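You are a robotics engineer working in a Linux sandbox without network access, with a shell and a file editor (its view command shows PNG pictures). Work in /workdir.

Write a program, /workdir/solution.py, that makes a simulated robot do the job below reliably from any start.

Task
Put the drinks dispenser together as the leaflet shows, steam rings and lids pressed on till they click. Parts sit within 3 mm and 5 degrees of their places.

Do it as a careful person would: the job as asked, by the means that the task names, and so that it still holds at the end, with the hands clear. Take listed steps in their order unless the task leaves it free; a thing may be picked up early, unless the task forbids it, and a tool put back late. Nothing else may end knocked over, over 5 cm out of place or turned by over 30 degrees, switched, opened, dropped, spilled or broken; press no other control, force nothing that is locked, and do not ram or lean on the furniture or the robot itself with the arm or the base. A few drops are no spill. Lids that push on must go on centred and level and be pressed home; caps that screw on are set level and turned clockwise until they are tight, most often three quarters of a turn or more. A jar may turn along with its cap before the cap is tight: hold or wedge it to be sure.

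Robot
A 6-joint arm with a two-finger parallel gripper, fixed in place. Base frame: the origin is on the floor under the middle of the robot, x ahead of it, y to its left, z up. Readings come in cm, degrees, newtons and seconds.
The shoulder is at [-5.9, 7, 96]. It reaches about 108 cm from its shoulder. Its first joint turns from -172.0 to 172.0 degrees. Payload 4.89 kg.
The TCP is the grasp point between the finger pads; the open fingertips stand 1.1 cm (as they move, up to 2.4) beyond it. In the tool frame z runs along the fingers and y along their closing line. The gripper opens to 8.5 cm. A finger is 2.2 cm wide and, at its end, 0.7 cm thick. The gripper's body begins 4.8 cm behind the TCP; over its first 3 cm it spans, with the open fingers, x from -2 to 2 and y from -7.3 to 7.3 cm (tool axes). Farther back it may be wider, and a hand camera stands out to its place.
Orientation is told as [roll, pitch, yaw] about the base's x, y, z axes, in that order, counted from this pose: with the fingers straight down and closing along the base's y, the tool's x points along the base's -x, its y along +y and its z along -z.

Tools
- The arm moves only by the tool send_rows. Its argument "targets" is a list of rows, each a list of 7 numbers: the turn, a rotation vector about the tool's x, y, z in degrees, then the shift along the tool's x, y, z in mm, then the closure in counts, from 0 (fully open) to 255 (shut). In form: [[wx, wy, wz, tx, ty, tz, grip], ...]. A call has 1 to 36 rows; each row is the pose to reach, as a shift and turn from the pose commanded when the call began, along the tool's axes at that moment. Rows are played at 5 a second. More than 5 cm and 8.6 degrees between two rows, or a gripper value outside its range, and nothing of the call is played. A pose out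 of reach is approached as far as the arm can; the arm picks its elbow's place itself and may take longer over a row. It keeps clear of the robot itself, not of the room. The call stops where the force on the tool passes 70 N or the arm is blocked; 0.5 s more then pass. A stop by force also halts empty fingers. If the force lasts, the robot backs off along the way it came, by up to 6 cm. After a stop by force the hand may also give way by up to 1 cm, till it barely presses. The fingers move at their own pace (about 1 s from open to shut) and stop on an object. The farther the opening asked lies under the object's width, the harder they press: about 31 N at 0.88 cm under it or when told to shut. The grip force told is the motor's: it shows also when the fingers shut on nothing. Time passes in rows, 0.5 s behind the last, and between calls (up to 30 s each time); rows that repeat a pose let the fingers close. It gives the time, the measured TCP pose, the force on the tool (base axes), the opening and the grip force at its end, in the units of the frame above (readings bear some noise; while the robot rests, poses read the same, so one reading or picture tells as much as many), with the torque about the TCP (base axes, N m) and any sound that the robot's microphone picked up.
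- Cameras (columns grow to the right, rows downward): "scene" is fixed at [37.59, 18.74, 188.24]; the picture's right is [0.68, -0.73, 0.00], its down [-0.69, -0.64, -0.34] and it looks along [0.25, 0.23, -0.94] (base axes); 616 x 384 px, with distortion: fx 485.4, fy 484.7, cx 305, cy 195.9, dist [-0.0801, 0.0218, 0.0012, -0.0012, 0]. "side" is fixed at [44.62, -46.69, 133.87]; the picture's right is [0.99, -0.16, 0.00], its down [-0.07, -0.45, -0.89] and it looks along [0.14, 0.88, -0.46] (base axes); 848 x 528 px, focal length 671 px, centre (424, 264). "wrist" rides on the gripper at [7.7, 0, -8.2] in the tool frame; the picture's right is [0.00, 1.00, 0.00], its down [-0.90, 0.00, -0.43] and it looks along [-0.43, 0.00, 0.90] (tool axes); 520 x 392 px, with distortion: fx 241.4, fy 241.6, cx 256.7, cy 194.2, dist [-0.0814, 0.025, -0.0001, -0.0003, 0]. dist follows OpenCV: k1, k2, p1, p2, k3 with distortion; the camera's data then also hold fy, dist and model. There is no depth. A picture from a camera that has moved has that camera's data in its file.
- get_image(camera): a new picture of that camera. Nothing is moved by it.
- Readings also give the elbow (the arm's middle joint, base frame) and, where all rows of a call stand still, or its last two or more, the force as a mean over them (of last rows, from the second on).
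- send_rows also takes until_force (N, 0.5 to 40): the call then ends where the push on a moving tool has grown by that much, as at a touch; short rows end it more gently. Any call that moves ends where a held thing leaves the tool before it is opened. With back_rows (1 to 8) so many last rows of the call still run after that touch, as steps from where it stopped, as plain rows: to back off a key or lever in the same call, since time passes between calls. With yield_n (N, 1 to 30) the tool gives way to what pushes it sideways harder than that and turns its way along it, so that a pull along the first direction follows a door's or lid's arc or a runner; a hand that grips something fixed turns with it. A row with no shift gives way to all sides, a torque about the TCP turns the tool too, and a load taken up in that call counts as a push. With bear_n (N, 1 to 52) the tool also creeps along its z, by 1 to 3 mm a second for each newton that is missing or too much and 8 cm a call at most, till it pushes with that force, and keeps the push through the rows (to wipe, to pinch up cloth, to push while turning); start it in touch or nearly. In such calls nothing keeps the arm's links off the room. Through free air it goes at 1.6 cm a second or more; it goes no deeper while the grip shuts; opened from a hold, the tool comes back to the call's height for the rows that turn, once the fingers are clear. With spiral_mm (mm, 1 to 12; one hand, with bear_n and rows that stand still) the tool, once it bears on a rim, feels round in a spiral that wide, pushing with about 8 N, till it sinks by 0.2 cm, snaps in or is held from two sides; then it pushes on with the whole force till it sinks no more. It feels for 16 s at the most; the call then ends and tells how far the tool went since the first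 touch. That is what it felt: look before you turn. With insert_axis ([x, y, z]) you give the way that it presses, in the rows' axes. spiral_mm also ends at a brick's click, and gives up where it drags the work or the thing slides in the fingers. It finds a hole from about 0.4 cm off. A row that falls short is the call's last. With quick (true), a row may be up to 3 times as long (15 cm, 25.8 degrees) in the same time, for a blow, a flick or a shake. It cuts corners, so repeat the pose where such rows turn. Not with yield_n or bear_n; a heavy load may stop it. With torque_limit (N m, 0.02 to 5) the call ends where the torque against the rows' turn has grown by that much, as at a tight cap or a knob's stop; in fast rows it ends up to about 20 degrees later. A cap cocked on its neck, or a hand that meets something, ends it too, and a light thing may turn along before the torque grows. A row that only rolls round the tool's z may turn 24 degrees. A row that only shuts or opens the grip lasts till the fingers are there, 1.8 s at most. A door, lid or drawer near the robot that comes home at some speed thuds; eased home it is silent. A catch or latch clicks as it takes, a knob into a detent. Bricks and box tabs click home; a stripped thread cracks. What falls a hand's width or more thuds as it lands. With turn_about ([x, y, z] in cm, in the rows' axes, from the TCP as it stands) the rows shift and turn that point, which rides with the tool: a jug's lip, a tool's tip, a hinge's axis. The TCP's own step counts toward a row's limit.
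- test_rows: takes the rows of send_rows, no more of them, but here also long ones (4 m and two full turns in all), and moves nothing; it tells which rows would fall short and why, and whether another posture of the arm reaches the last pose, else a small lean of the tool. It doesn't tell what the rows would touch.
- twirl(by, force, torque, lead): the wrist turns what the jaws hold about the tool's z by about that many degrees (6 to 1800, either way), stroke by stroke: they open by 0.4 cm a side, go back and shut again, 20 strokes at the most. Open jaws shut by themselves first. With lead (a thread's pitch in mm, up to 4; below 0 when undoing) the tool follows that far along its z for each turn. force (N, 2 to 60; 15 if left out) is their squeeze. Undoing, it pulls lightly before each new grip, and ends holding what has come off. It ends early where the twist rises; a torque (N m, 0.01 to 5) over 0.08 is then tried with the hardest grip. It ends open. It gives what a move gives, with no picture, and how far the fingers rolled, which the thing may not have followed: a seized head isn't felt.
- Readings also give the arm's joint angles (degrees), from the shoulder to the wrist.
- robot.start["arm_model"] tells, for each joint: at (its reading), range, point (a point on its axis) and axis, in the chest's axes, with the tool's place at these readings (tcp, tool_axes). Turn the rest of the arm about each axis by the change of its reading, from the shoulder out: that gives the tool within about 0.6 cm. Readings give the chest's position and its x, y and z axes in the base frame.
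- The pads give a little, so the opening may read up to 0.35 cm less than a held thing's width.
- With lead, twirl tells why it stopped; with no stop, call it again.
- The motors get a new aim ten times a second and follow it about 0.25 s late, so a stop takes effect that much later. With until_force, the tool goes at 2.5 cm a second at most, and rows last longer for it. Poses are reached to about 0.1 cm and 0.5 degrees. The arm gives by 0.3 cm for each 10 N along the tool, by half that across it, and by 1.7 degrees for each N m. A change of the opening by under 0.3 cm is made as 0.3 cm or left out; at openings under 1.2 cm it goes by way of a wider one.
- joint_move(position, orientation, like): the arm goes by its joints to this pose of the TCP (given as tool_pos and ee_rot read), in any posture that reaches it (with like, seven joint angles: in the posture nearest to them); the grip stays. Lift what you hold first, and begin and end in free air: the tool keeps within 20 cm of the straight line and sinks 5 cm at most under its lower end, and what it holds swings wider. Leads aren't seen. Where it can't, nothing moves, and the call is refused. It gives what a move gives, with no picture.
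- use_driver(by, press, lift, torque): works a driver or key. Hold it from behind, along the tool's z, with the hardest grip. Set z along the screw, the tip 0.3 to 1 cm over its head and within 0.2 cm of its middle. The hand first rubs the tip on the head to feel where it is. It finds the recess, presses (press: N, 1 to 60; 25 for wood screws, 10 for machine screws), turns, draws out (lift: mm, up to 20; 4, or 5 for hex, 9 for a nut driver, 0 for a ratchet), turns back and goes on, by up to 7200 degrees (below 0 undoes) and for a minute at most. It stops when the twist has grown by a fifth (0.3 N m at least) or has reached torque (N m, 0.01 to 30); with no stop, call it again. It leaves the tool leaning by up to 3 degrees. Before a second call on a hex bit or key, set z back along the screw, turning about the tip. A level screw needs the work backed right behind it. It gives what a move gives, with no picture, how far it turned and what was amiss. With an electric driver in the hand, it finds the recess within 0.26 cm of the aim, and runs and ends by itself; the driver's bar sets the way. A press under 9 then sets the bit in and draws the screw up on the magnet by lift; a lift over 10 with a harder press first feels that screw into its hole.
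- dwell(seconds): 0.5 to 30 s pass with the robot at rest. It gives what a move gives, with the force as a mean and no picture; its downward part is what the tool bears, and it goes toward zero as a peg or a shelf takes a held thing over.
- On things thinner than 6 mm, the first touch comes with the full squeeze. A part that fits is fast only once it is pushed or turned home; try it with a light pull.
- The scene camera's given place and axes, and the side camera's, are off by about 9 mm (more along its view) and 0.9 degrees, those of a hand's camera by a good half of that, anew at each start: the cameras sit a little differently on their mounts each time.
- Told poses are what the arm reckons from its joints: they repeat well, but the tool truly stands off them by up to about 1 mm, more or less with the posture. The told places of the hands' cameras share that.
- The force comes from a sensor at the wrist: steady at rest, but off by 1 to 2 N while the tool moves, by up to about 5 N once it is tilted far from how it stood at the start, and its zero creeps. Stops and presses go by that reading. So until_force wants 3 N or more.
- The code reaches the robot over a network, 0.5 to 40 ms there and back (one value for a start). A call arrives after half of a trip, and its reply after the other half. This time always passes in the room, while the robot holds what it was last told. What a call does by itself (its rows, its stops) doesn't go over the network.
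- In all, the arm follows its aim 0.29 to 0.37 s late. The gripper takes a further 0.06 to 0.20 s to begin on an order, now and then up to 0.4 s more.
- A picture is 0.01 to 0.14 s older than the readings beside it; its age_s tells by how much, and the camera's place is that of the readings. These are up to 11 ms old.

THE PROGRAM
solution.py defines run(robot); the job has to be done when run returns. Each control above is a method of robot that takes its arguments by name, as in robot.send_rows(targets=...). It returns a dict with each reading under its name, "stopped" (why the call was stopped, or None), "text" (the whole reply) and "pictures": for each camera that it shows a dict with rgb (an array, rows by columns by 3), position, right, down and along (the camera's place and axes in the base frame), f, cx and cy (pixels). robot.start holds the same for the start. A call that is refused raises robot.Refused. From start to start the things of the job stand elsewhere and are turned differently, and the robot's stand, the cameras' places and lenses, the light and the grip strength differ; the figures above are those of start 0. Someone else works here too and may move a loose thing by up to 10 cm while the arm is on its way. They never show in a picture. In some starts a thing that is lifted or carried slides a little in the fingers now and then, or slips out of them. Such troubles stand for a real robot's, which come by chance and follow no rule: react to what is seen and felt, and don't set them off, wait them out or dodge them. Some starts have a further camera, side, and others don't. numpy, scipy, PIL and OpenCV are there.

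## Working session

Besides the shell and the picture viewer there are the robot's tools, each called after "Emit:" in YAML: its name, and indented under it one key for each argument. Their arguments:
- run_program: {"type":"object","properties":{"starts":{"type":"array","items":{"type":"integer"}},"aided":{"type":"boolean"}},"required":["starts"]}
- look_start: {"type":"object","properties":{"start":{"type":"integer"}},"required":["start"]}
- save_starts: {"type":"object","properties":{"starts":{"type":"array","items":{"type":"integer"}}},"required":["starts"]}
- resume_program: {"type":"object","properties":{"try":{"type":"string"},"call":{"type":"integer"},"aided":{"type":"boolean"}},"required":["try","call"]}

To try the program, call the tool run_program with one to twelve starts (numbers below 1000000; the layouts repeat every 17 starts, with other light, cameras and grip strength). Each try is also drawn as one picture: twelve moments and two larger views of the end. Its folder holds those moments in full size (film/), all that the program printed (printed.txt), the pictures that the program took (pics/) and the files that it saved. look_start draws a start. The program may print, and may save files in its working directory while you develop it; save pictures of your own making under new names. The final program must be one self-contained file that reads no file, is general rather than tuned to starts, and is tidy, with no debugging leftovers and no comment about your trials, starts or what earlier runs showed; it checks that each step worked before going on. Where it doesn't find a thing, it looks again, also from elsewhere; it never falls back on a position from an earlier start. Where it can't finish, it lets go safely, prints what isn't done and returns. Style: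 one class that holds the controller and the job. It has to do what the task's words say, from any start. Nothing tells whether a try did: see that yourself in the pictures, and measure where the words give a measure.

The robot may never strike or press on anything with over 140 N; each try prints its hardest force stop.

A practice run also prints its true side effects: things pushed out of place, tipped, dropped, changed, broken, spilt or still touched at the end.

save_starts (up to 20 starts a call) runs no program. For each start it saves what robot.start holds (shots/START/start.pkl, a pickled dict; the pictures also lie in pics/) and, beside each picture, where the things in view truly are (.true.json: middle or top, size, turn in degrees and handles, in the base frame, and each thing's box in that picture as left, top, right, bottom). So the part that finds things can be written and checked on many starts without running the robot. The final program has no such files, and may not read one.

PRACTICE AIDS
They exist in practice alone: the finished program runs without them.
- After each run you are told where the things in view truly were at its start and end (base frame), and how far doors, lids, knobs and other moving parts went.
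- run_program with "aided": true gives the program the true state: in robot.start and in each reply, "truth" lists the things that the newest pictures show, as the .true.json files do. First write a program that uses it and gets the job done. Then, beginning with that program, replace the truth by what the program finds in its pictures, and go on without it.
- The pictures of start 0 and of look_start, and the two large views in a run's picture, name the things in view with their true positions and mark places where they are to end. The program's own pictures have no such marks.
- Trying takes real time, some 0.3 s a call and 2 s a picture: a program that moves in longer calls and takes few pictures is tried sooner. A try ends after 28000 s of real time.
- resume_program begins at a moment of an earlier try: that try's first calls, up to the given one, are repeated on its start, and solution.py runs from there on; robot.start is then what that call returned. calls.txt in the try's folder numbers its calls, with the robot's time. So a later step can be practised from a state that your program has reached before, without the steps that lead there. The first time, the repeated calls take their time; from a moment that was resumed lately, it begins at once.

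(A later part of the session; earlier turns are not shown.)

```bash
cd /workdir && wc -l src/*.py && cat src/e_job.py | head -500
```

```text
   174 src/a_geometry.py
   179 src/b_shapes.py
   533 src/c_vision.py
   364 src/d_planning.py
   761 src/e_job.py
  2011 total


# ---------------------------------------------------------------- the controller and the job

SQUEEZE = 0.9
TOUCH, PRESSES = 5, (28, 38)
PERCHES = (SHELF_Z, TOP_Z + 0.3, FLOOR_Z + 1.5, TOP_Z + 3, TOP_Z + 7)
PROUD = 0.2
RUBS = [(x, 0, 0) for x in (0, 0, 0.15, 0.3, 0.3, 0.15, 0, -0.15, -0.3, -0.3, -0.15, 0)]
WANTED = ([(CANISTER, colour, 1) for colour in FLAVOURS[::-1]] + [(LID, colour, 1) for colour in FLAVOURS[::-1]]
          + [(RING, "blue", 3), (NOZZLE, "red", 3), (PAN, "grey", 1), (GRID, "grey", 1), (FUNNEL, "white", 3),
             (STIRRER, "white", 3)])


def paced(path):
    """The rows for a fine path: as long as rows may be, easing in and out."""
    far, swing = gaps(path)
    travel = np.concatenate([[0], np.cumsum(np.maximum(far / 4.6, swing / 7.8))])
    ramp = np.arange(1, int(travel[-1] + 3.6))
    speeds = np.minimum(1, 0.4 * np.minimum(ramp, ramp[::-1]))
    stops = np.interp(np.cumsum(speeds) / speeds.sum() * travel[-1], travel, np.arange(len(path)))
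    return [blend(path[i], path[i + 1], [stop - i])[0] for stop in stops for i in [min(int(stop), len(path) - 2)]]


class Assembler:
    """Drives the arm, keeps a model of the table up to date and works through the leaflet.

    A step that goes amiss raises RuntimeError; the hand is then freed and the step is begun again.
    """

    def __init__(self, robot):
        self.robot = robot
        shoulder = np.add(robot.start["chest position"], robot.start["arm_model"]["point"][0])
        self.room = SimpleNamespace(shoulder=shoulder, table=SimpleNamespace(level=-np.inf), body=None, fixed=[], loose=[])
        self.correction, self.gains, self.blur = np.eye(4), None, None
        self.opening, self.flavours, self.clicked = FULL_OPENING, FLAVOURS, False
        self.held, self.fallen, self.cocked = None, None, None
        self.seated, self.doubted, self.barred = [], [], []
        self.note(robot.start)
        self.aim = self.pose

    @property
    def things(self):
        return self.room.fixed + self.room.loose

    def covers(self, *left_out):
        """The things that may hide others."""
        return [thing for thing in without(self.things, *left_out) if thing.shape is not BOARD]

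    # ------------------------------------------------------------ moving

    def note(self, reply):
        turned = Rotation.from_euler("xyz", reply["ee_rot"], degrees=True).as_matrix()
        self.reply, self.pose, self.width = reply, frame(turned @ FINGERS_DOWN, reply["tool_pos"]), reply["gripper_width"]
        self.clicked |= any(row.startswith("heard") and ("snap" in row or "click" in row) for row in reply["text"].split("\n"))

    def play(self, poses, **options):
        """Sends tool poses as rows. Tells whether all of them were played."""
        closure, played = float(np.clip(255 * (1 - self.opening / FULL_OPENING), 0, 255)), True
        while played and len(poses):
            steps = untwist(inverse(self.aim) @ np.array(poses[:36]))
            count = 1 + int(np.cumprod(np.degrees(norm(np.diff(steps[:, 3:], axis=0))) < 8.5).sum())
            rows = [[*np.degrees(step[3:]).tolist(), *(10 * step[:3]).tolist(), closure] for step in steps[:count]]
            self.note(self.robot.send_rows(targets=rows, **options))
            played = not (self.reply["stopped"] or "out of reach" in self.reply["text"] or "bear_n" in options)
            self.aim, poses = poses[count - 1] if played else self.pose, poses[count:]
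            if self.held and (self.width < self.opening + 0.3 or "left the tool" in self.reply["text"]):
                part = self.fallen = self.held
                self.held, part.pose, part.flat, part.match = None, self.pose @ part.in_hand, False, 0
                raise RuntimeError("the part slipped out")
        return played

    def set_opening(self, opening):
        opening = min(opening, FULL_OPENING)
        if opening != self.opening:
            self.opening = opening
            self.play([self.aim] * 2)

    def steady(self):
        """Takes out what is left between the arm's aim and its pose."""
        far, swing = gaps(np.array([self.pose, self.aim]))
        if far[0] > 0.05 or swing[0] > 0.25:
            target, self.aim = self.aim, self.pose
            self.play([target] * 2)

    def slide(self, *poses, step=1.2):
        """Goes straight through the poses."""
        return self.play(line(self.aim, *poses, step=step)[1:])

    def feel(self, *poses, step=0.45, force=TOUCH):
        """Goes straight through the poses and stops at a touch. Gives how far short of the last one it ended."""
        self.play(line(self.aim, *poses, step=step)[1:], until_force=force)
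        return norm(poses[-1][:3, 3] - self.pose[:3, 3])

    def travel(self, target, opening=None):
        """Goes by a free way to a pose in free air, and arrives with this opening."""
        if opening is not None:
            self.set_opening(min(opening, self.opening))
        load = moved(self.held.in_hand, some(self.held.shape.rim, 150)) if self.held else ()
        legs = route(self.room, self.aim, target, self.width, without(self.things, self.held), load)
        if legs is None:
            raise RuntimeError("no free way")
        rows = [self.aim, *(pose for leg in legs for pose in paced(leg)), target, target]
        played = self.play(rows[1:])
        if played and norm(self.pose[:3, 3] - target[:3, 3]) > 0.5:
            self.steady()
        if not played or norm(self.pose[:3, 3] - target[:3, 3]) > 0.5:
            passed = np.argmin([norm(pose[:3, 3] - self.pose[:3, 3]) for pose in rows])
            self.slide(*rows[max(passed - 3, 0):max(passed, 1)][::-1])
            raise RuntimeError("stopped on the way")
        if opening is not None:
            self.set_opening(opening)

    # ------------------------------------------------------------ looking

    def picture(self):
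        return self.robot.get_image(camera="wrist")["pictures"]["wrist"], self.width

    def develop(self, pictures):
        views = [make_view(picture, width, self.correction) for picture, width in pictures]
        if self.gains is None:
            self.gains, self.blur = white_balance(views), excess_blur(views)
        for view in views:
            classify(view, self.gains)
            sharpen(view, self.blur)
        return views

    def snap(self):
        return self.develop([self.picture()])

    def pictures_from(self, poses):
        pictures = []
        for pose in poses:
            with suppress(RuntimeError, self.robot.Refused):
                self.travel(pose, None if self.held else FULL_OPENING)
                pictures.append(self.picture())
        return pictures

    def pictures_of(self, place, away, count):
        return self.pictures_from(viewpoints(self.room, self.aim, place, away, count, self.things))

    def watched_place(self):
        """Where the scene camera looks, a little under the shoulder's height."""
        scene = self.robot.start["pictures"]["scene"]
        eye, along = np.array(scene["position"]), np.array(scene["along"])
        return eye + along * (self.room.shoulder[2] - 20 - eye[2]) / along[2]

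    def survey(self, turn_number):
        """Pictures from two arcs over the table; each turn takes them from other places."""
        ahead = self.watched_place() - self.room.shoulder
        yaws = np.degrees(np.arctan2(ahead[1], ahead[0])) + np.linspace(-40, 40, 6) * (1, 1.2, 0.8)[turn_number % 3]
        rolled = turn(Z, (0, 70, -70)[turn_number % 3]) @ frame(FINGERS_DOWN)
        poses = np.array([shift(self.room.shoulder + 11 * Z) @ turn(Z, yaw) @ shift(reach * X) @ rolled
                          for reach, arc in ((62, yaws), (82, yaws[::-1])) for yaw in arc])
        return self.pictures_from(poses[reachable(posture(poses, self.room.shoulder))])

    def search_table(self, shape, colour, views, count, level=None):
        table = self.room.table
        return search(shape, colour, views, self.covers(), table, table.low, table.high, count, level)

    def map_table(self, body, views):
        """Notes the body, the table, and the leaflet on its stand."""
        room = self.room
        room.body, room.fixed, room.table = body, [body], find_table(views, body)
        room.fixed += self.search_table(LEAFLET, "paper", views, 1, room.table.level + 0.5)

    def set_camera(self, starts, *sets):
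        """Fits the body and the camera's place on the hand to sets of pictures in turn, from each start. Keeps the best."""
        fits = []
        for body, correction in starts:
            self.correction = correction
            for views in map(self.develop, sets):
                body, self.correction = calibrate(body, views, self.correction)
            fits.append((judge(body, views, []), self.correction))
        body, self.correction = max(fits, key=lambda fitted: fitted[0].match)
        return body

    def find_dispenser(self):
        """Finds the body from above, and sets the hand's camera right on it from close by. Gives all views, or none."""
        centre = self.watched_place()
        for turn_number in range(3):
            far, self.correction = self.survey(turn_number), np.eye(4)
            rough = find_body(self.develop(far), centre - (65, 65, 0), centre + (65, 65, 25))
            if rough and (body := self.set_camera([(rough, np.eye(4))], far)).match > SURE:
                body.colour = rough.colour = "dark grey"
                self.map_table(body, self.develop(far))
                close = self.pictures_of(body.pose[:3, 3] + 13 * Z, 26, 7)
                if len(close) > 2:
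                    body = self.set_camera([(body, self.correction), (rough, np.eye(4))], close, close + far, close + far)
                    if judge(body, self.develop(close), []).match > SURE:
                        self.map_table(body, views := self.develop(close + far))
                        return views
        return []

    def take_stock(self):
        """Finds the body and then all else. Tells whether the body is there."""
        room, views = self.room, self.find_dispenser()
        if not views:
            return False
        room.table.boards = find_boards(views, self.covers(), room.table)
        for turn_number in (1, 2, 3):
            for shape, colour, count in WANTED:
                count -= len(such(room.loose, shape, colour))
                room.loose += self.search_table(shape, colour, views, count) if count else []
            sure = [part for part in room.loose if part.match > CONFIRMED]
            if turn_number == 3 or len(sure) == sum(count for _, _, count in WANTED):
                break
            room.loose = sure
            views += self.develop(self.survey(turn_number))
        room.fixed += room.table.boards + find_holders(views, room.table.boards, self.covers())
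        patches = moved(room.body.pose, np.array([lattice((-1, -1, 0), (1, 1, 0), 1) + (x, SEAT_Y, TOP_Z) for x in LANES]))
        shares = {colour: votes(views, patches, colour, []).mean(1) for colour in FLAVOURS}
        self.flavours = max(permutations(FLAVOURS), key=lambda order: sum(shares[c][i] for i, c in enumerate(order)))
        return True

    def refit(self, thing, views):
        """The thing as it shows in the views, near where it was thought to be."""
        others = self.covers(thing) + [put(board, shift(-0.25 * Z) @ board.pose) for board in self.room.table.boards]

        def fitted(*spread):
            return better(*(judge(fit(thing, views, others, springs(spread), reaches), views, others)
                            for reaches in ((2, 2, 1.5, 1.5), (8, 6, 4, 3, 2, 1.5, 1.5))), margin=0.02)

        if len(views) == 1:
            return fitted(1, 1, 0.005, 0.03, 0.03, 10) if thing.flat else fitted(0.3, 0.3, 0.08, 3, 3, 8)
        seen = [fitted(1, 1, 0.005, 0.03, 0.03, 10)] if thing.flat else []
        if not seen or seen[0].match < SURE + 0.1:
            seen.append(settle(fitted(1, 1, 0.5, 8, 8, 15), views, others, self.room.table))
        return better(seen[0], seen[-1], margin=0.03)

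    def place_body(self, pose):
        change = pose @ inverse(self.room.body.pose)
        self.room.body.pose = pose
        for part in self.seated:
            part.pose = change @ part.pose

    def refit_body(self, views):
        """Brings the body, and what is seated on it, up to date. Gives it as seen, judged by what shows best of it."""
        group = [self.room.body] + [part for part in self.seated if part.shape in (CANISTER, LID)]
        others = self.covers(*group)

        def fitted(spread, reaches):
            things = fit_together(group, views, others, springs(spread), reaches)
            return put(strongest([judge(t, views, others + without(things, t)) for t in things]), things[0].pose)

        seen = fitted((0.1, 0.1, 0.03, 0.03, 0.03, 0.3), (4, 3, 2, 1.5, 1.5))
        if seen.match < SURE:
            pushed = fitted((2, 2, 0.03, 0.03, 0.03, 6), (20, 14, 10, 7, 5, 3, 2, 1.5, 1.5))
            seen = better(seen, pushed) if pushed.evidence > AMPLE else seen
        seen.found = seen.match > CONFIRMED or seen.evidence > AMPLE
        if seen.found:
            self.place_body(seen.pose)
        return seen

    def locate_body(self, count=2):
        """Looks at the body from a safe distance. If it isn't there, searches round its place for it or for a canister on it.

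        Gives the views in which it was found.
        """
        body, place, views = self.room.body, middle(self.room.body), []
        self.place_body(stood(body.pose, self.room.table.level))
        for away, more in ((32, count), (42, 5)):
            views += self.develop(self.pictures_of(place + 5 * Z, away, more))
            if views and self.refit_body(views).found:
                return views
        if not views:
            return views
        low, high = place + (-30, -30, 5), place + (30, 30, 10)
        found = [find_body(views, low, high)]
        found += [put(seen, seen.pose @ inverse(part.step.home)) for part in self.seated if part.shape is CANISTER
                  for seen in search(CANISTER, part.colour, views, [], self.room.table, low[:2], high[:2], 1, lowest(part))]
        best = max(filter(None, found), key=lambda thing: thing.match, default=None)
        if best and best.match > CONFIRMED:
            self.place_body(stood(best.pose, self.room.table.level))
        return views if self.refit_body(views).found else []

    def adopt(self, thing, seen):
        thing.pose, thing.flat, thing.match = seen.pose, seen.flat, seen.match

    def hunt(self, shape, colour, views, things, low, high):
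        """Such parts as may lie between two corners on the table, or else may have fallen onto the body."""
        table, around = self.room.table, moved(self.room.body.pose, corners(BODY.bounds))[:, :2]
        found = search(shape, colour, views, things, table, low, high, 1)
        for height in PERCHES:
            if all(thing.match < SURE for thing in found):
                perched = search(shape, colour, views, things, table, around.min(0), around.max(0), 1, table.level + height)
                found += [thing for thing in perched if thing.match > CONFIRMED or shape in (PAN, GRID)]
        return found

    def follow_neighbours(self, part, views):
        """Brings the loose things round the part up to date; one that has left its place is sought nearby."""
        for other in without(self.room.loose, part):
            place = middle(other)
            if norm(place - middle(part)) > part.shape.radius + other.shape.radius + 10:
                continue
            seen = judge(put(other, other.pose), views, self.covers(other), 3)
            if len(views) > 1 or seen.evidence < 0:
                seen = self.refit(other, views)
                if seen.evidence < -0.5:
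                    other.match = 0
                    seen = max([seen] + search(other.shape, other.colour, views, self.covers(other), self.room.table,
                                               place[:2] - 13, place[:2] + 13, 1), key=lambda t: t.match)
                if seen.match > SURE:
                    self.adopt(other, seen)

    def locate(self, part, least=CONFIRMED - 0.06):
        """Brings the part and its neighbours up to date; where it isn't found, looks farther afield."""
        room, place = self.room, middle(part)
        views = self.develop(self.pictures_of(place, 17 + 0.8 * part.shape.radius, 2))
        self.follow_neighbours(part, views)
        seen, others = self.refit(part, views) if views else judge(part, [], []), self.covers(part)
        level = support(room.table, place[None])[0] if lowest(part) < room.table.level + 1.8 else lowest(part)
        if seen.match < SURE + 0.08 or part.shape in (GRID, RING):
            seen = strongest([seen, recognise(part.shape, part.colour, views, others, room.table, place, level)])
        if seen.match < CONFIRMED:
            views += self.develop(self.pictures_of(place, 30, 4))
            if not views:
                raise RuntimeError("no sight of the part")
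            seen = max(seen, self.refit(part, views), key=lambda t: t.match)
        if seen.match < CONFIRMED:
            found = self.hunt(part.shape, part.colour, views, others, place[:2] - 20, place[:2] + 20)
            seen = better(seen, strongest(found)) if found else seen
        if part.shape in (PAN, GRID) and FAINT < seen.match < SURE + 0.08:
            seen = shake(seen, views, others, room.table)
        if seen.match < least:
            room.loose = without(room.loose, part)
            self.doubted += [seen] if seen.match > FAINT else []
            raise RuntimeError("part not found")
        self.adopt(part, seen)

    def confirm(self, part):
        """Takes a close look at the part, unless it is small and surely stands upright, and another if it has moved."""
        if part.match < SURE or not part.flat or tilt(part) > 3 or part.shape in (PAN, GRID):
            place = middle(part)
            self.locate(part)
            if norm(middle(part) - place) > 3:
                self.locate(part)

    def find_fallen(self):
        """Looks where a loose part that has slipped out has come to lie."""
        part, self.fallen = self.fallen, None
        if any(part is other for other in self.room.loose):
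            while lowest(part) > self.room.table.level + 1 and not overlap(part, self.covers(part)):
                part.pose = shift(-0.3 * Z) @ part.pose
            self.locate(part)

    # ------------------------------------------------------------ handling

    def grasp(self, part, move):
        """Closes the fingers on the part, after a last look at it."""
        self.travel(backing(part.pose @ move.grip)[-1], move.width + PICK_PLAY)
        self.steady()
        views = self.snap()
        if part is self.room.body:
            self.refit_body(views)
        else:
            seen = judge(self.refit(part, views), views, self.covers(part), by_colour=False)
            least, part.match = np.clip(0.7 * part.match, FAINT, LIKELY), 0
            if seen.match < least or norm(middle(seen) - middle(part)) > 0.6:
                self.barred.append(part.pose @ move.grip)
                raise RuntimeError("the part isn't where it was")
            self.follow_neighbours(part, views)
            if len(in_the_way(self.room, rising(part.pose), move.grip, self.width - 0.3,
                              without(self.room.loose, part))) > len(move.blockers):
                raise RuntimeError("something has come in the way")
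            part.pose = seen.pose
        way = backing(part.pose @ move.grip)
        if self.feel(way[-1] @ shift(0, 0, 0.5), way[0]) < 0.25:
            self.steady()
            self.set_opening(max(move.width - SQUEEZE, 0))
            if -0.45 < self.width - move.width < 0.3:
                self.held, self.clicked = part, False
                part.in_hand, part.taken = inverse(move.grip), way[0]
                return
        self.barred.append(way[0])
        self.let_go(move.width + PICK_PLAY)
        raise RuntimeError("no hold on the part")

    def let_go(self, opening):
        """Opens the fingers and draws the hand back."""
        if self.held:
            self.held.pose, self.held = self.pose @ self.held.in_hand, None
        self.set_opening(opening)
        self.play([*line(self.aim, back := backing(self.aim)[-1], step=1.2)[1:], back])

    def sight_hold(self):
        """Measures in one picture how the held part sits in the fingers and where the body is. Gives that view."""
        self.steady()
        part, views, axes = self.held, self.snap(), self.pose[:3, :3]
        part.pose = self.pose @ part.in_hand

        def fitted(start, spread, reaches):
            return judge(fit(put(part, start), views, [], springs(spread, axes), reaches), views, [])

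        seen = fitted(part.pose, (0.08, 0.03, 0.04, 0.2, 0.4, 0.3), (4, 3, 2, 1.5, 1.5))
        if seen.match < SURE + 0.1:
            pivot = self.pose @ shift(0, 0, fingertip(self.width) - 0.6)
            starts = [shift(-drop * Z) @ pivot @ turn(Y, swing) @ inverse(pivot) @ part.pose
                      for drop in (0, 0.5, 1.3, 2.2) for swing in (0, -11, 11, -24, 24)]
            slid = max((fitted(start, (0.5, 0.03, 0.5, 0.3, 8, 0.5), (14, 10, 7, 5, 3, 2, 1.5, 1.5)) for start in starts),
                       key=lambda thing: thing.match)
            seen = better(seen, slid, margin=0.15) if slid.match > LIKELY else seen
        if judge(seen, views, [], by_colour=False).match > LIKELY:
            part.pose, part.in_hand = seen.pose, inverse(self.pose) @ seen.pose
        if self.refit_body(views).evidence < -2:
            raise RuntimeError("the body isn't where it was")
        return views

    def can_follow(self, way):
        """Whether the hand can go along these tool poses, with what it holds, and touch nothing."""
        poses = np.concatenate([line(*way, step=1.0), backing(way[-1])])
        return (np.isfinite(awkwardness(self.room, poses).max())
                and clearance(self.room, poses, self.width, without(self.things, self.held)).min() > -0.1)

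    def set_down(self, way):
        """Lowers the held part by touch along tool poses, and lets it go."""
        if self.feel(way[-2]) < 0.3:
            self.feel(shift(-0.12 * Z) @ way[-1], step=0.15)
        self.let_go(self.width + PICK_PLAY)

    def park(self, way):
        """Sets the held part down at the end of its way."""
        part = self.held
        self.travel(way[0] @ inverse(part.in_hand))
        self.sight_hold()
        if not self.can_follow(way @ inverse(part.in_hand)):
            raise RuntimeError("the part has turned in the fingers")
        self.set_down(way @ inverse(part.in_hand))
        part.pose, part.flat = way[-1], True

    def insert(self, step, move):
        """Leads the held part home, unless it has slid too far into the fingers for that. Tells whether it got there."""
        part, body = self.held, self.room.body
        self.travel(body.pose @ step.way[0] @ move.spin @ inverse(part.in_hand))
        for _ in range(3):
            views = self.sight_hold()
            way = body.pose @ self.seat_offset(step, views) @ step.way @ move.spin @ inverse(part.in_hand)
            deeper = middle(put(part, move.grip @ part.in_hand))[2] - part.shape.middle[2]
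            if not self.can_follow(way) or step.press and deeper > 0.3:
                break
            if self.lead_in(step, way) or step.press and self.clicked:
                return True
            self.slide(shift(max(way[1, 2, 3] - self.aim[2, 3], 0) * Z) @ self.aim, step=0.6)
            self.feel(way[0])
        return False

    def base_of(self, step):
        """The seated part that takes the part of this step, if any."""
        return next((part for part in self.seated if part.shape is BASES.get(step.shape.name)
                     and norm(part.step.home[:2, 3] - step.home[:2, 3]) < 1), None)

    def seat_offset(self, step, views):
        """How the seated part that takes this one has used its play, in the body's frame."""
        base = self.base_of(step)
        if base is None:
            return np.eye(4)
        others = self.covers(base)
        seen = fit(base, views, others, springs((0.08, 0.08, 0.02, 0.1, 0.1, 1)), (4, 3, 2, 1.5, 1.5))
        if judge(seen, views, others).match > LIKELY:
            base.pose = seen.pose
        off = inverse(self.room.body.pose) @ base.pose
        return shift(*off[:2, 3], 0) @ turn(Z, 0 if base.shape.round else heading(off)) @ shift(*-step.home[:2, 3], 0)

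    def lead_in(self, step, way):
        """Follows the tool's way by touch, and feels round where the part catches. A ring or lid must be felt to bear."""
        if self.feel(way[0], way[1]) > 0.3:
            return False
        self.steady()
        if step.shape is PAN:
            return self.slide_in(way)
        beyond, slack = (0.5, 0.28) if step.press else (0.1, 0.35 if step.shape is GRID else 0.15)
        high = self.feel(shift(-beyond * Z) @ way[-1], step=0.25 if step.shape is STIRRER else 0.15) - beyond
        if high > slack and step.shape is not GRID:
            self.play([self.aim] * 5, bear_n=8, spiral_mm=3, insert_axis=(-Z @ self.pose[:3, :3]).tolist())
            self.play([self.aim] * 3, bear_n=1)
            high = self.feel(shift(*self.pose[:2, 3] - way[-1][:2, 3], -beyond) @ way[-1], step=0.15) - beyond
        return -0.3 < high < slack

    def slide_in(self, way):
        """Lowers the pan between its rails, slides it up to the back of the bay and eases it off that, if it is felt."""
        across, ahead = self.room.body.pose[:3, :2].T
        for aside in (0, 0.09, -0.09, 0.18, -0.18, 0.28, -0.28):
            above, down, home = shift(aside * across) @ way[1:]
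            if self.feel(above, down, step=0.15) < 0.25:
                short = self.feel(home, shift(0.9 * ahead) @ home, step=0.1)
                self.slide(shift(-0.12 * ahead) @ self.aim)
                return 0.3 < short < 1
            self.slide(above)
        return False

    def press_on(self, part):
        """Presses on the part's top with both fingertips, harder if need be. Tells whether it has clicked."""
        tool, opening = self.pushing_pose(part, shift(0.6 * Z) @ part.pose[None].repeat(2, 0))
        touch, above = part.pose @ tool, shift(0.6 * Z) @ part.pose @ tool
        self.travel(backing(above)[-2], opening)
        self.steady()
        for force in PRESSES:
            if self.feel(above) < 0.3:
                self.feel(shift(-2.2 * Z) @ touch, step=0.15, force=force)
                self.slide(above, step=0.6)
```

```bash
cd /workdir && sed -n 500,761p src/e_job.py
```

```text
                self.slide(above, step=0.6)
            if self.clicked:
                break
        self.slide(backing(above)[-1])
        return self.clicked

    def pushing_pose(self, part, way):
        """The handiest tool pose, in the part's frame, and the opening for pushing it along a way."""
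        pushes = part.shape.pushes
        costs = grip_costs(self.room, pushes, way, 0, self.room.fixed, without(self.room.loose, part))
        if costs.min() > 20:
            raise RuntimeError("no room to push the part")
        costs += angle_between((way[-1] @ pushes.grips)[..., :3, 0], self.aim[:3, 0]) / 60
        kind, spin = np.unravel_index(costs.argmin(), costs.shape)
        return pushes.grips[kind, spin], pushes.widths[kind]

    def push_grid(self, grid, step):
        """Slides the grid back along the pan with the fingertips, steering it so that its ribs drop in.

        Then feels its height, and works it to and fro where it stands proud.
        """
        body = self.room.body
        way = np.array([body.pose @ step.home, shift(-1.2 * body.pose[:3, 1]) @ body.pose @ step.way[-1] @ shift(0, 0, -0.5)])
        tool, opening = self.pushing_pose(grid, way)
        self.travel(backing(way[1] @ tool)[-2], opening)
        self.steady()
        views = self.snap()
        self.refit_body(views)
        home = body.pose @ self.seat_offset(step, views) @ step.home
        seen = self.refit(grid, views)
        x, y, _ = (inverse(home) @ (seen if seen.match > CONFIRMED else grid).pose)[:3, 3]
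        start, *pushes, above, down = home @ frame(place=[(x, y - 1, 0), (x, y, 0), (0, 0.4 * y, 0.15), (0, 0.35, 0.3),
                                                          (0, 0.1, 1), (0, 0.4, 1), (0, 0.4, -0.4)]) @ tool

        def stands_proud():
            self.slide(above, step=0.3)
            self.feel(down, step=0.1)
            return (inverse(self.pose) @ home @ shift(0, -2.8, 0.92))[2, 3] - fingertip(opening) > PROUD

        grid.match, flush = 0, False
        if self.feel(start) < 0.3:
            if self.feel(*pushes[:-1], step=0.15) < 0.6:
                self.slide(pushes[-1], step=0.3)
                start, flush = above, not stands_proud()
                if not flush:
                    self.play(frame(place=np.array(RUBS) @ home[:3, :3].T) @ self.aim, bear_n=4,
                              insert_axis=(-Z @ self.aim[:3, :3]).tolist())
                    flush = not stands_proud()
            self.slide(start, step=0.3)
            grid.pose = frame(grid.pose[:3, :3], home[:3, 3])
        self.slide(backing(start)[-1])
        if not flush:
            raise RuntimeError("the grid doesn't lie flush")

    def fetch(self, part, way=None):
        """Picks the part up for its way, after putting aside what blocks that. Gives the move that it was taken for."""
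        for _ in range(5):
            move = choose_move(self.room, part, way, self.barred)
            if move is None:
                break
            if way is None or not move.blockers:
                self.grasp(part, move)
                self.slide(shift(4 * Z) @ self.aim, step=0.8)
                return move
            self.put_aside(move.blockers[0])
        part.match = 0
        raise RuntimeError("no grip on the part")

    def put_aside(self, part):
        self.confirm(part)
        self.park(self.fetch(part).way)

    def set_aside(self, part):
        """Sets the held part down as it sits in the fingers: on a free place if there is one, else where it was taken."""
        single = SimpleNamespace(grips=(part.shape.spins @ inverse(part.in_hand))[None], widths=np.array([self.width]))
        others = without(self.things, part)
        places = parking_places(self.room, part.shape, others, part.shape.rests)
        costs = np.array([grip_costs(self.room, single, rising(place), PICK_PLAY, others, [])[0] for place in places])
        way = rising(part.taken)
        if np.isfinite(costs.min(initial=np.inf)):
            place, spin = np.unravel_index(costs.argmin(), costs.shape)
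            way = rising(places[place] @ single.grips[0, spin])
        self.travel(way[0])
        self.set_down(way)

    def free_hand(self):
        """Sets aside whatever is held. If it has clicked on or can't be taken anywhere, lets it go where it comes to rest."""
        part = self.held
        if part and not self.clicked:
            with suppress(RuntimeError, self.robot.Refused):
                self.set_aside(part)
        if self.held:
            self.feel(shift((self.room.table.level - self.aim[2, 3]) * Z) @ self.aim)
            self.let_go(self.width + RELEASE_PLAY)
        if part:
            part.flat = False

    # ------------------------------------------------------------ the job

    def bring_body_in_reach(self, steps, lift):
        """Moves the body, just clear of the table or on it, where the arm couldn't work on it as it stands."""
        body = self.room.body
        move = body_move(self.room, steps)
        if move is None:
            return True
        for blocker in move.blockers:
            self.put_aside(blocker)
        self.grasp(body, move)
        start, end = np.array([body.pose, move.way[-1]]) @ move.grip
        self.slide(shift(lift * Z) @ start, step=0.2)
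        self.slide(shift(lift * Z) @ end, step=0.5)
        self.slide(end, step=0.15)
        self.let_go(move.width + PICK_PLAY)
        self.locate_body()
        return False

    def next_part(self, step):
        """The part that is to go in next, checked by sight: one that has been begun with, else the nearest.

        If none is known, searches the whole table and follows up the best find, even a faint one.
        """
        room = self.room
        known, found = (such(parts, step.shape, step.colour) for parts in (room.loose, self.doubted))
        if known:
            home = (room.body.pose @ step.home)[:3, 3]
            part = min(known, key=lambda part: norm(middle(part) - home) - 100 * (part.step is step))
            self.confirm(part)
            return part
        for turn_number in range(3):
            if all(part.match < CONFIRMED for part in found):
                found += self.hunt(step.shape, step.colour, self.develop(self.survey(turn_number)), self.covers(),
                                   room.table.low, room.table.high)
        if not found:
            raise LookupError("the part is nowhere to be seen")
        part = strongest(found)
        room.loose, self.doubted = room.loose + [part], without(self.doubted, part)
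        self.locate(part, FAINT)
        return part

    def is_home(self, part, step):
        """Whether the part sits in its place, or, if it is to be pressed on, lies ready for that.

        A part that has been made fast there before gets the benefit of the doubt.
        """
        off = inverse(self.room.body.pose @ step.home) @ part.pose
        swing = angle_between(off[:3, 2], Z)
        if not part.shape.round:
            swing = max(swing, angle_between(off[:3, 0], part.shape.spins[:, :3, 0]).min())
        apart = moved(off, part.shape.middle[None])[0] - part.shape.middle
        apart[2] -= np.clip(apart[2], 0, 0.25 * step.press)
        return norm(apart) < (0.5 if part.fast else 0.28) and swing < (6 if part.fast else 4)

    def lies_on_pan(self, grid, step):
        off = inverse(self.room.body.pose @ step.home) @ grid.pose
        return grid.shape is GRID and abs(off[0, 0]) > 0.98 and (abs(off[:3, 3] - (0, -2, 0.3)) < (1, 2.5, 0.8)).all()

    def check_seat(self, part, step):
        """Looks where the part has come to lie, and from more sides if that isn't plainly its place."""
        views = self.snap()
        for more in (0, 3):
            views += self.develop(self.pictures_of(middle(part), 22, more)) if more else []
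            if not self.refit_body(views).found and more:
                self.locate_body()
            seen = self.refit(part, views)
            if seen.match > LIKELY and self.is_home(seen, step):
                return self.adopt(part, seen)
        self.locate(part)

    def work_on(self, step):
        """One move toward the end of a step."""
        self.free_hand()
        room, part = self.room, self.next_part(step)
        part.step = step
        if part is self.cocked or not self.is_home(part, step) or step.shape is GRID and not part.fast:
            part.fast, self.cocked = False, None
            if not self.lies_on_pan(part, step):
                move = self.fetch(part, room.body.pose @ step.way)
                if not move.final:
                    return self.park(move.way)
                if not self.insert(step, move):
                    raise RuntimeError("the part didn't go in")
                self.let_go(move.width + RELEASE_PLAY)
                part.flat = False
                if step.shape is not GRID:
                    part.pose = room.body.pose @ step.home @ move.spin
            if step.shape is GRID:
                self.push_grid(part, step)
            self.check_seat(part, step)
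        if self.is_home(part, step):
            if step.press and not part.fast and not self.press_on(part):
                part.match, self.cocked = 0, part
                raise RuntimeError("the part didn't click")
            part.fast, self.clicked = True, False
            room.loose, room.fixed, self.seated = without(room.loose, part), room.fixed + [part], self.seated + [part]

    def look_over(self):
        """Looks at the whole dispenser, from the top down. Parts that have left their places count as loose again.

        A stirrer is told by its canister, which hides it.
        """
        room, views = self.room, self.locate_body(4 if self.seated else 2)
        for part in self.seated[::-1] if views else ():
            if not any(self.base_of(other.step) is part for other in self.seated):
                shown = self.base_of(part.step) if part.shape is STIRRER else part
                part.flat = shown.flat = False
                seen = self.refit(shown, views)
                here, there = (judge(put(t, t.pose), views, self.covers(shown), 3) for t in (shown, seen))
                shifted = there.match > max(SURE, here.match + 0.15) and norm(middle(there) - middle(here)) > 0.5
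                if shifted or here.evidence < -0.6 or seen.evidence < -1:
                    part.match, room.loose = 0, room.loose + [part]
                    room.fixed, self.seated = without(room.fixed, part), without(self.seated, part)

    def open_steps(self, steps):
        return [step for step in steps if not any(part.step is step for part in self.seated)]

    def advance(self, steps):
        """Works on the first open step, or looks the work over if there is none. Tells whether all is done."""
        if self.open_steps(steps):
            self.work_on(self.open_steps(steps)[0])
            return False
        self.look_over()
        return not self.open_steps(steps)

    def persist(self, work, tries):
        """Repeats the work until it is done, or until so many tries have seated no further part."""
        most, left = len(self.seated), tries
        while left:
            try:
                if work():
                    return
            except (RuntimeError, self.robot.Refused):
                for remedy in (self.locate_body, self.free_hand, self.find_fallen, self.look_over):
                    with suppress(RuntimeError, self.robot.Refused):
                        remedy()
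            except LookupError:
                return
            most, left = max(most, len(self.seated)), tries if len(self.seated) > most else left - 1

    def assemble(self):
        """Does the job. Gives the names of what isn't done."""
        if not self.take_stock():
            return ["everything, as the dispenser's body wasn't found"]
        steps = leaflet_steps(self.flavours)
        for lift in (1.1, 0):
            self.persist(partial(self.bring_body_in_reach, steps, lift), 4)
        self.persist(partial(self.advance, steps), 16)
        return [f"{step.colour} {step.shape.name}" for step in self.open_steps(steps)]

    def finish(self):
        """Leaves the hand empty, open and well above the work."""
        with suppress(RuntimeError, self.robot.Refused):
            self.free_hand()
        with suppress(RuntimeError, self.robot.Refused):
            q = posture(self.pose, self.room.shoulder)
            self.travel(arm_frames(np.array([q[0], 50, 38, 0, np.pi / 2, q[5]]), self.room.shoulder)[0], FULL_OPENING)


def run(robot):
    assembler = Assembler(robot)
    left = assembler.assemble()
    assembler.finish()
    print("Not done: " + ", ".join(left) if left else "The dispenser is assembled.")
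```

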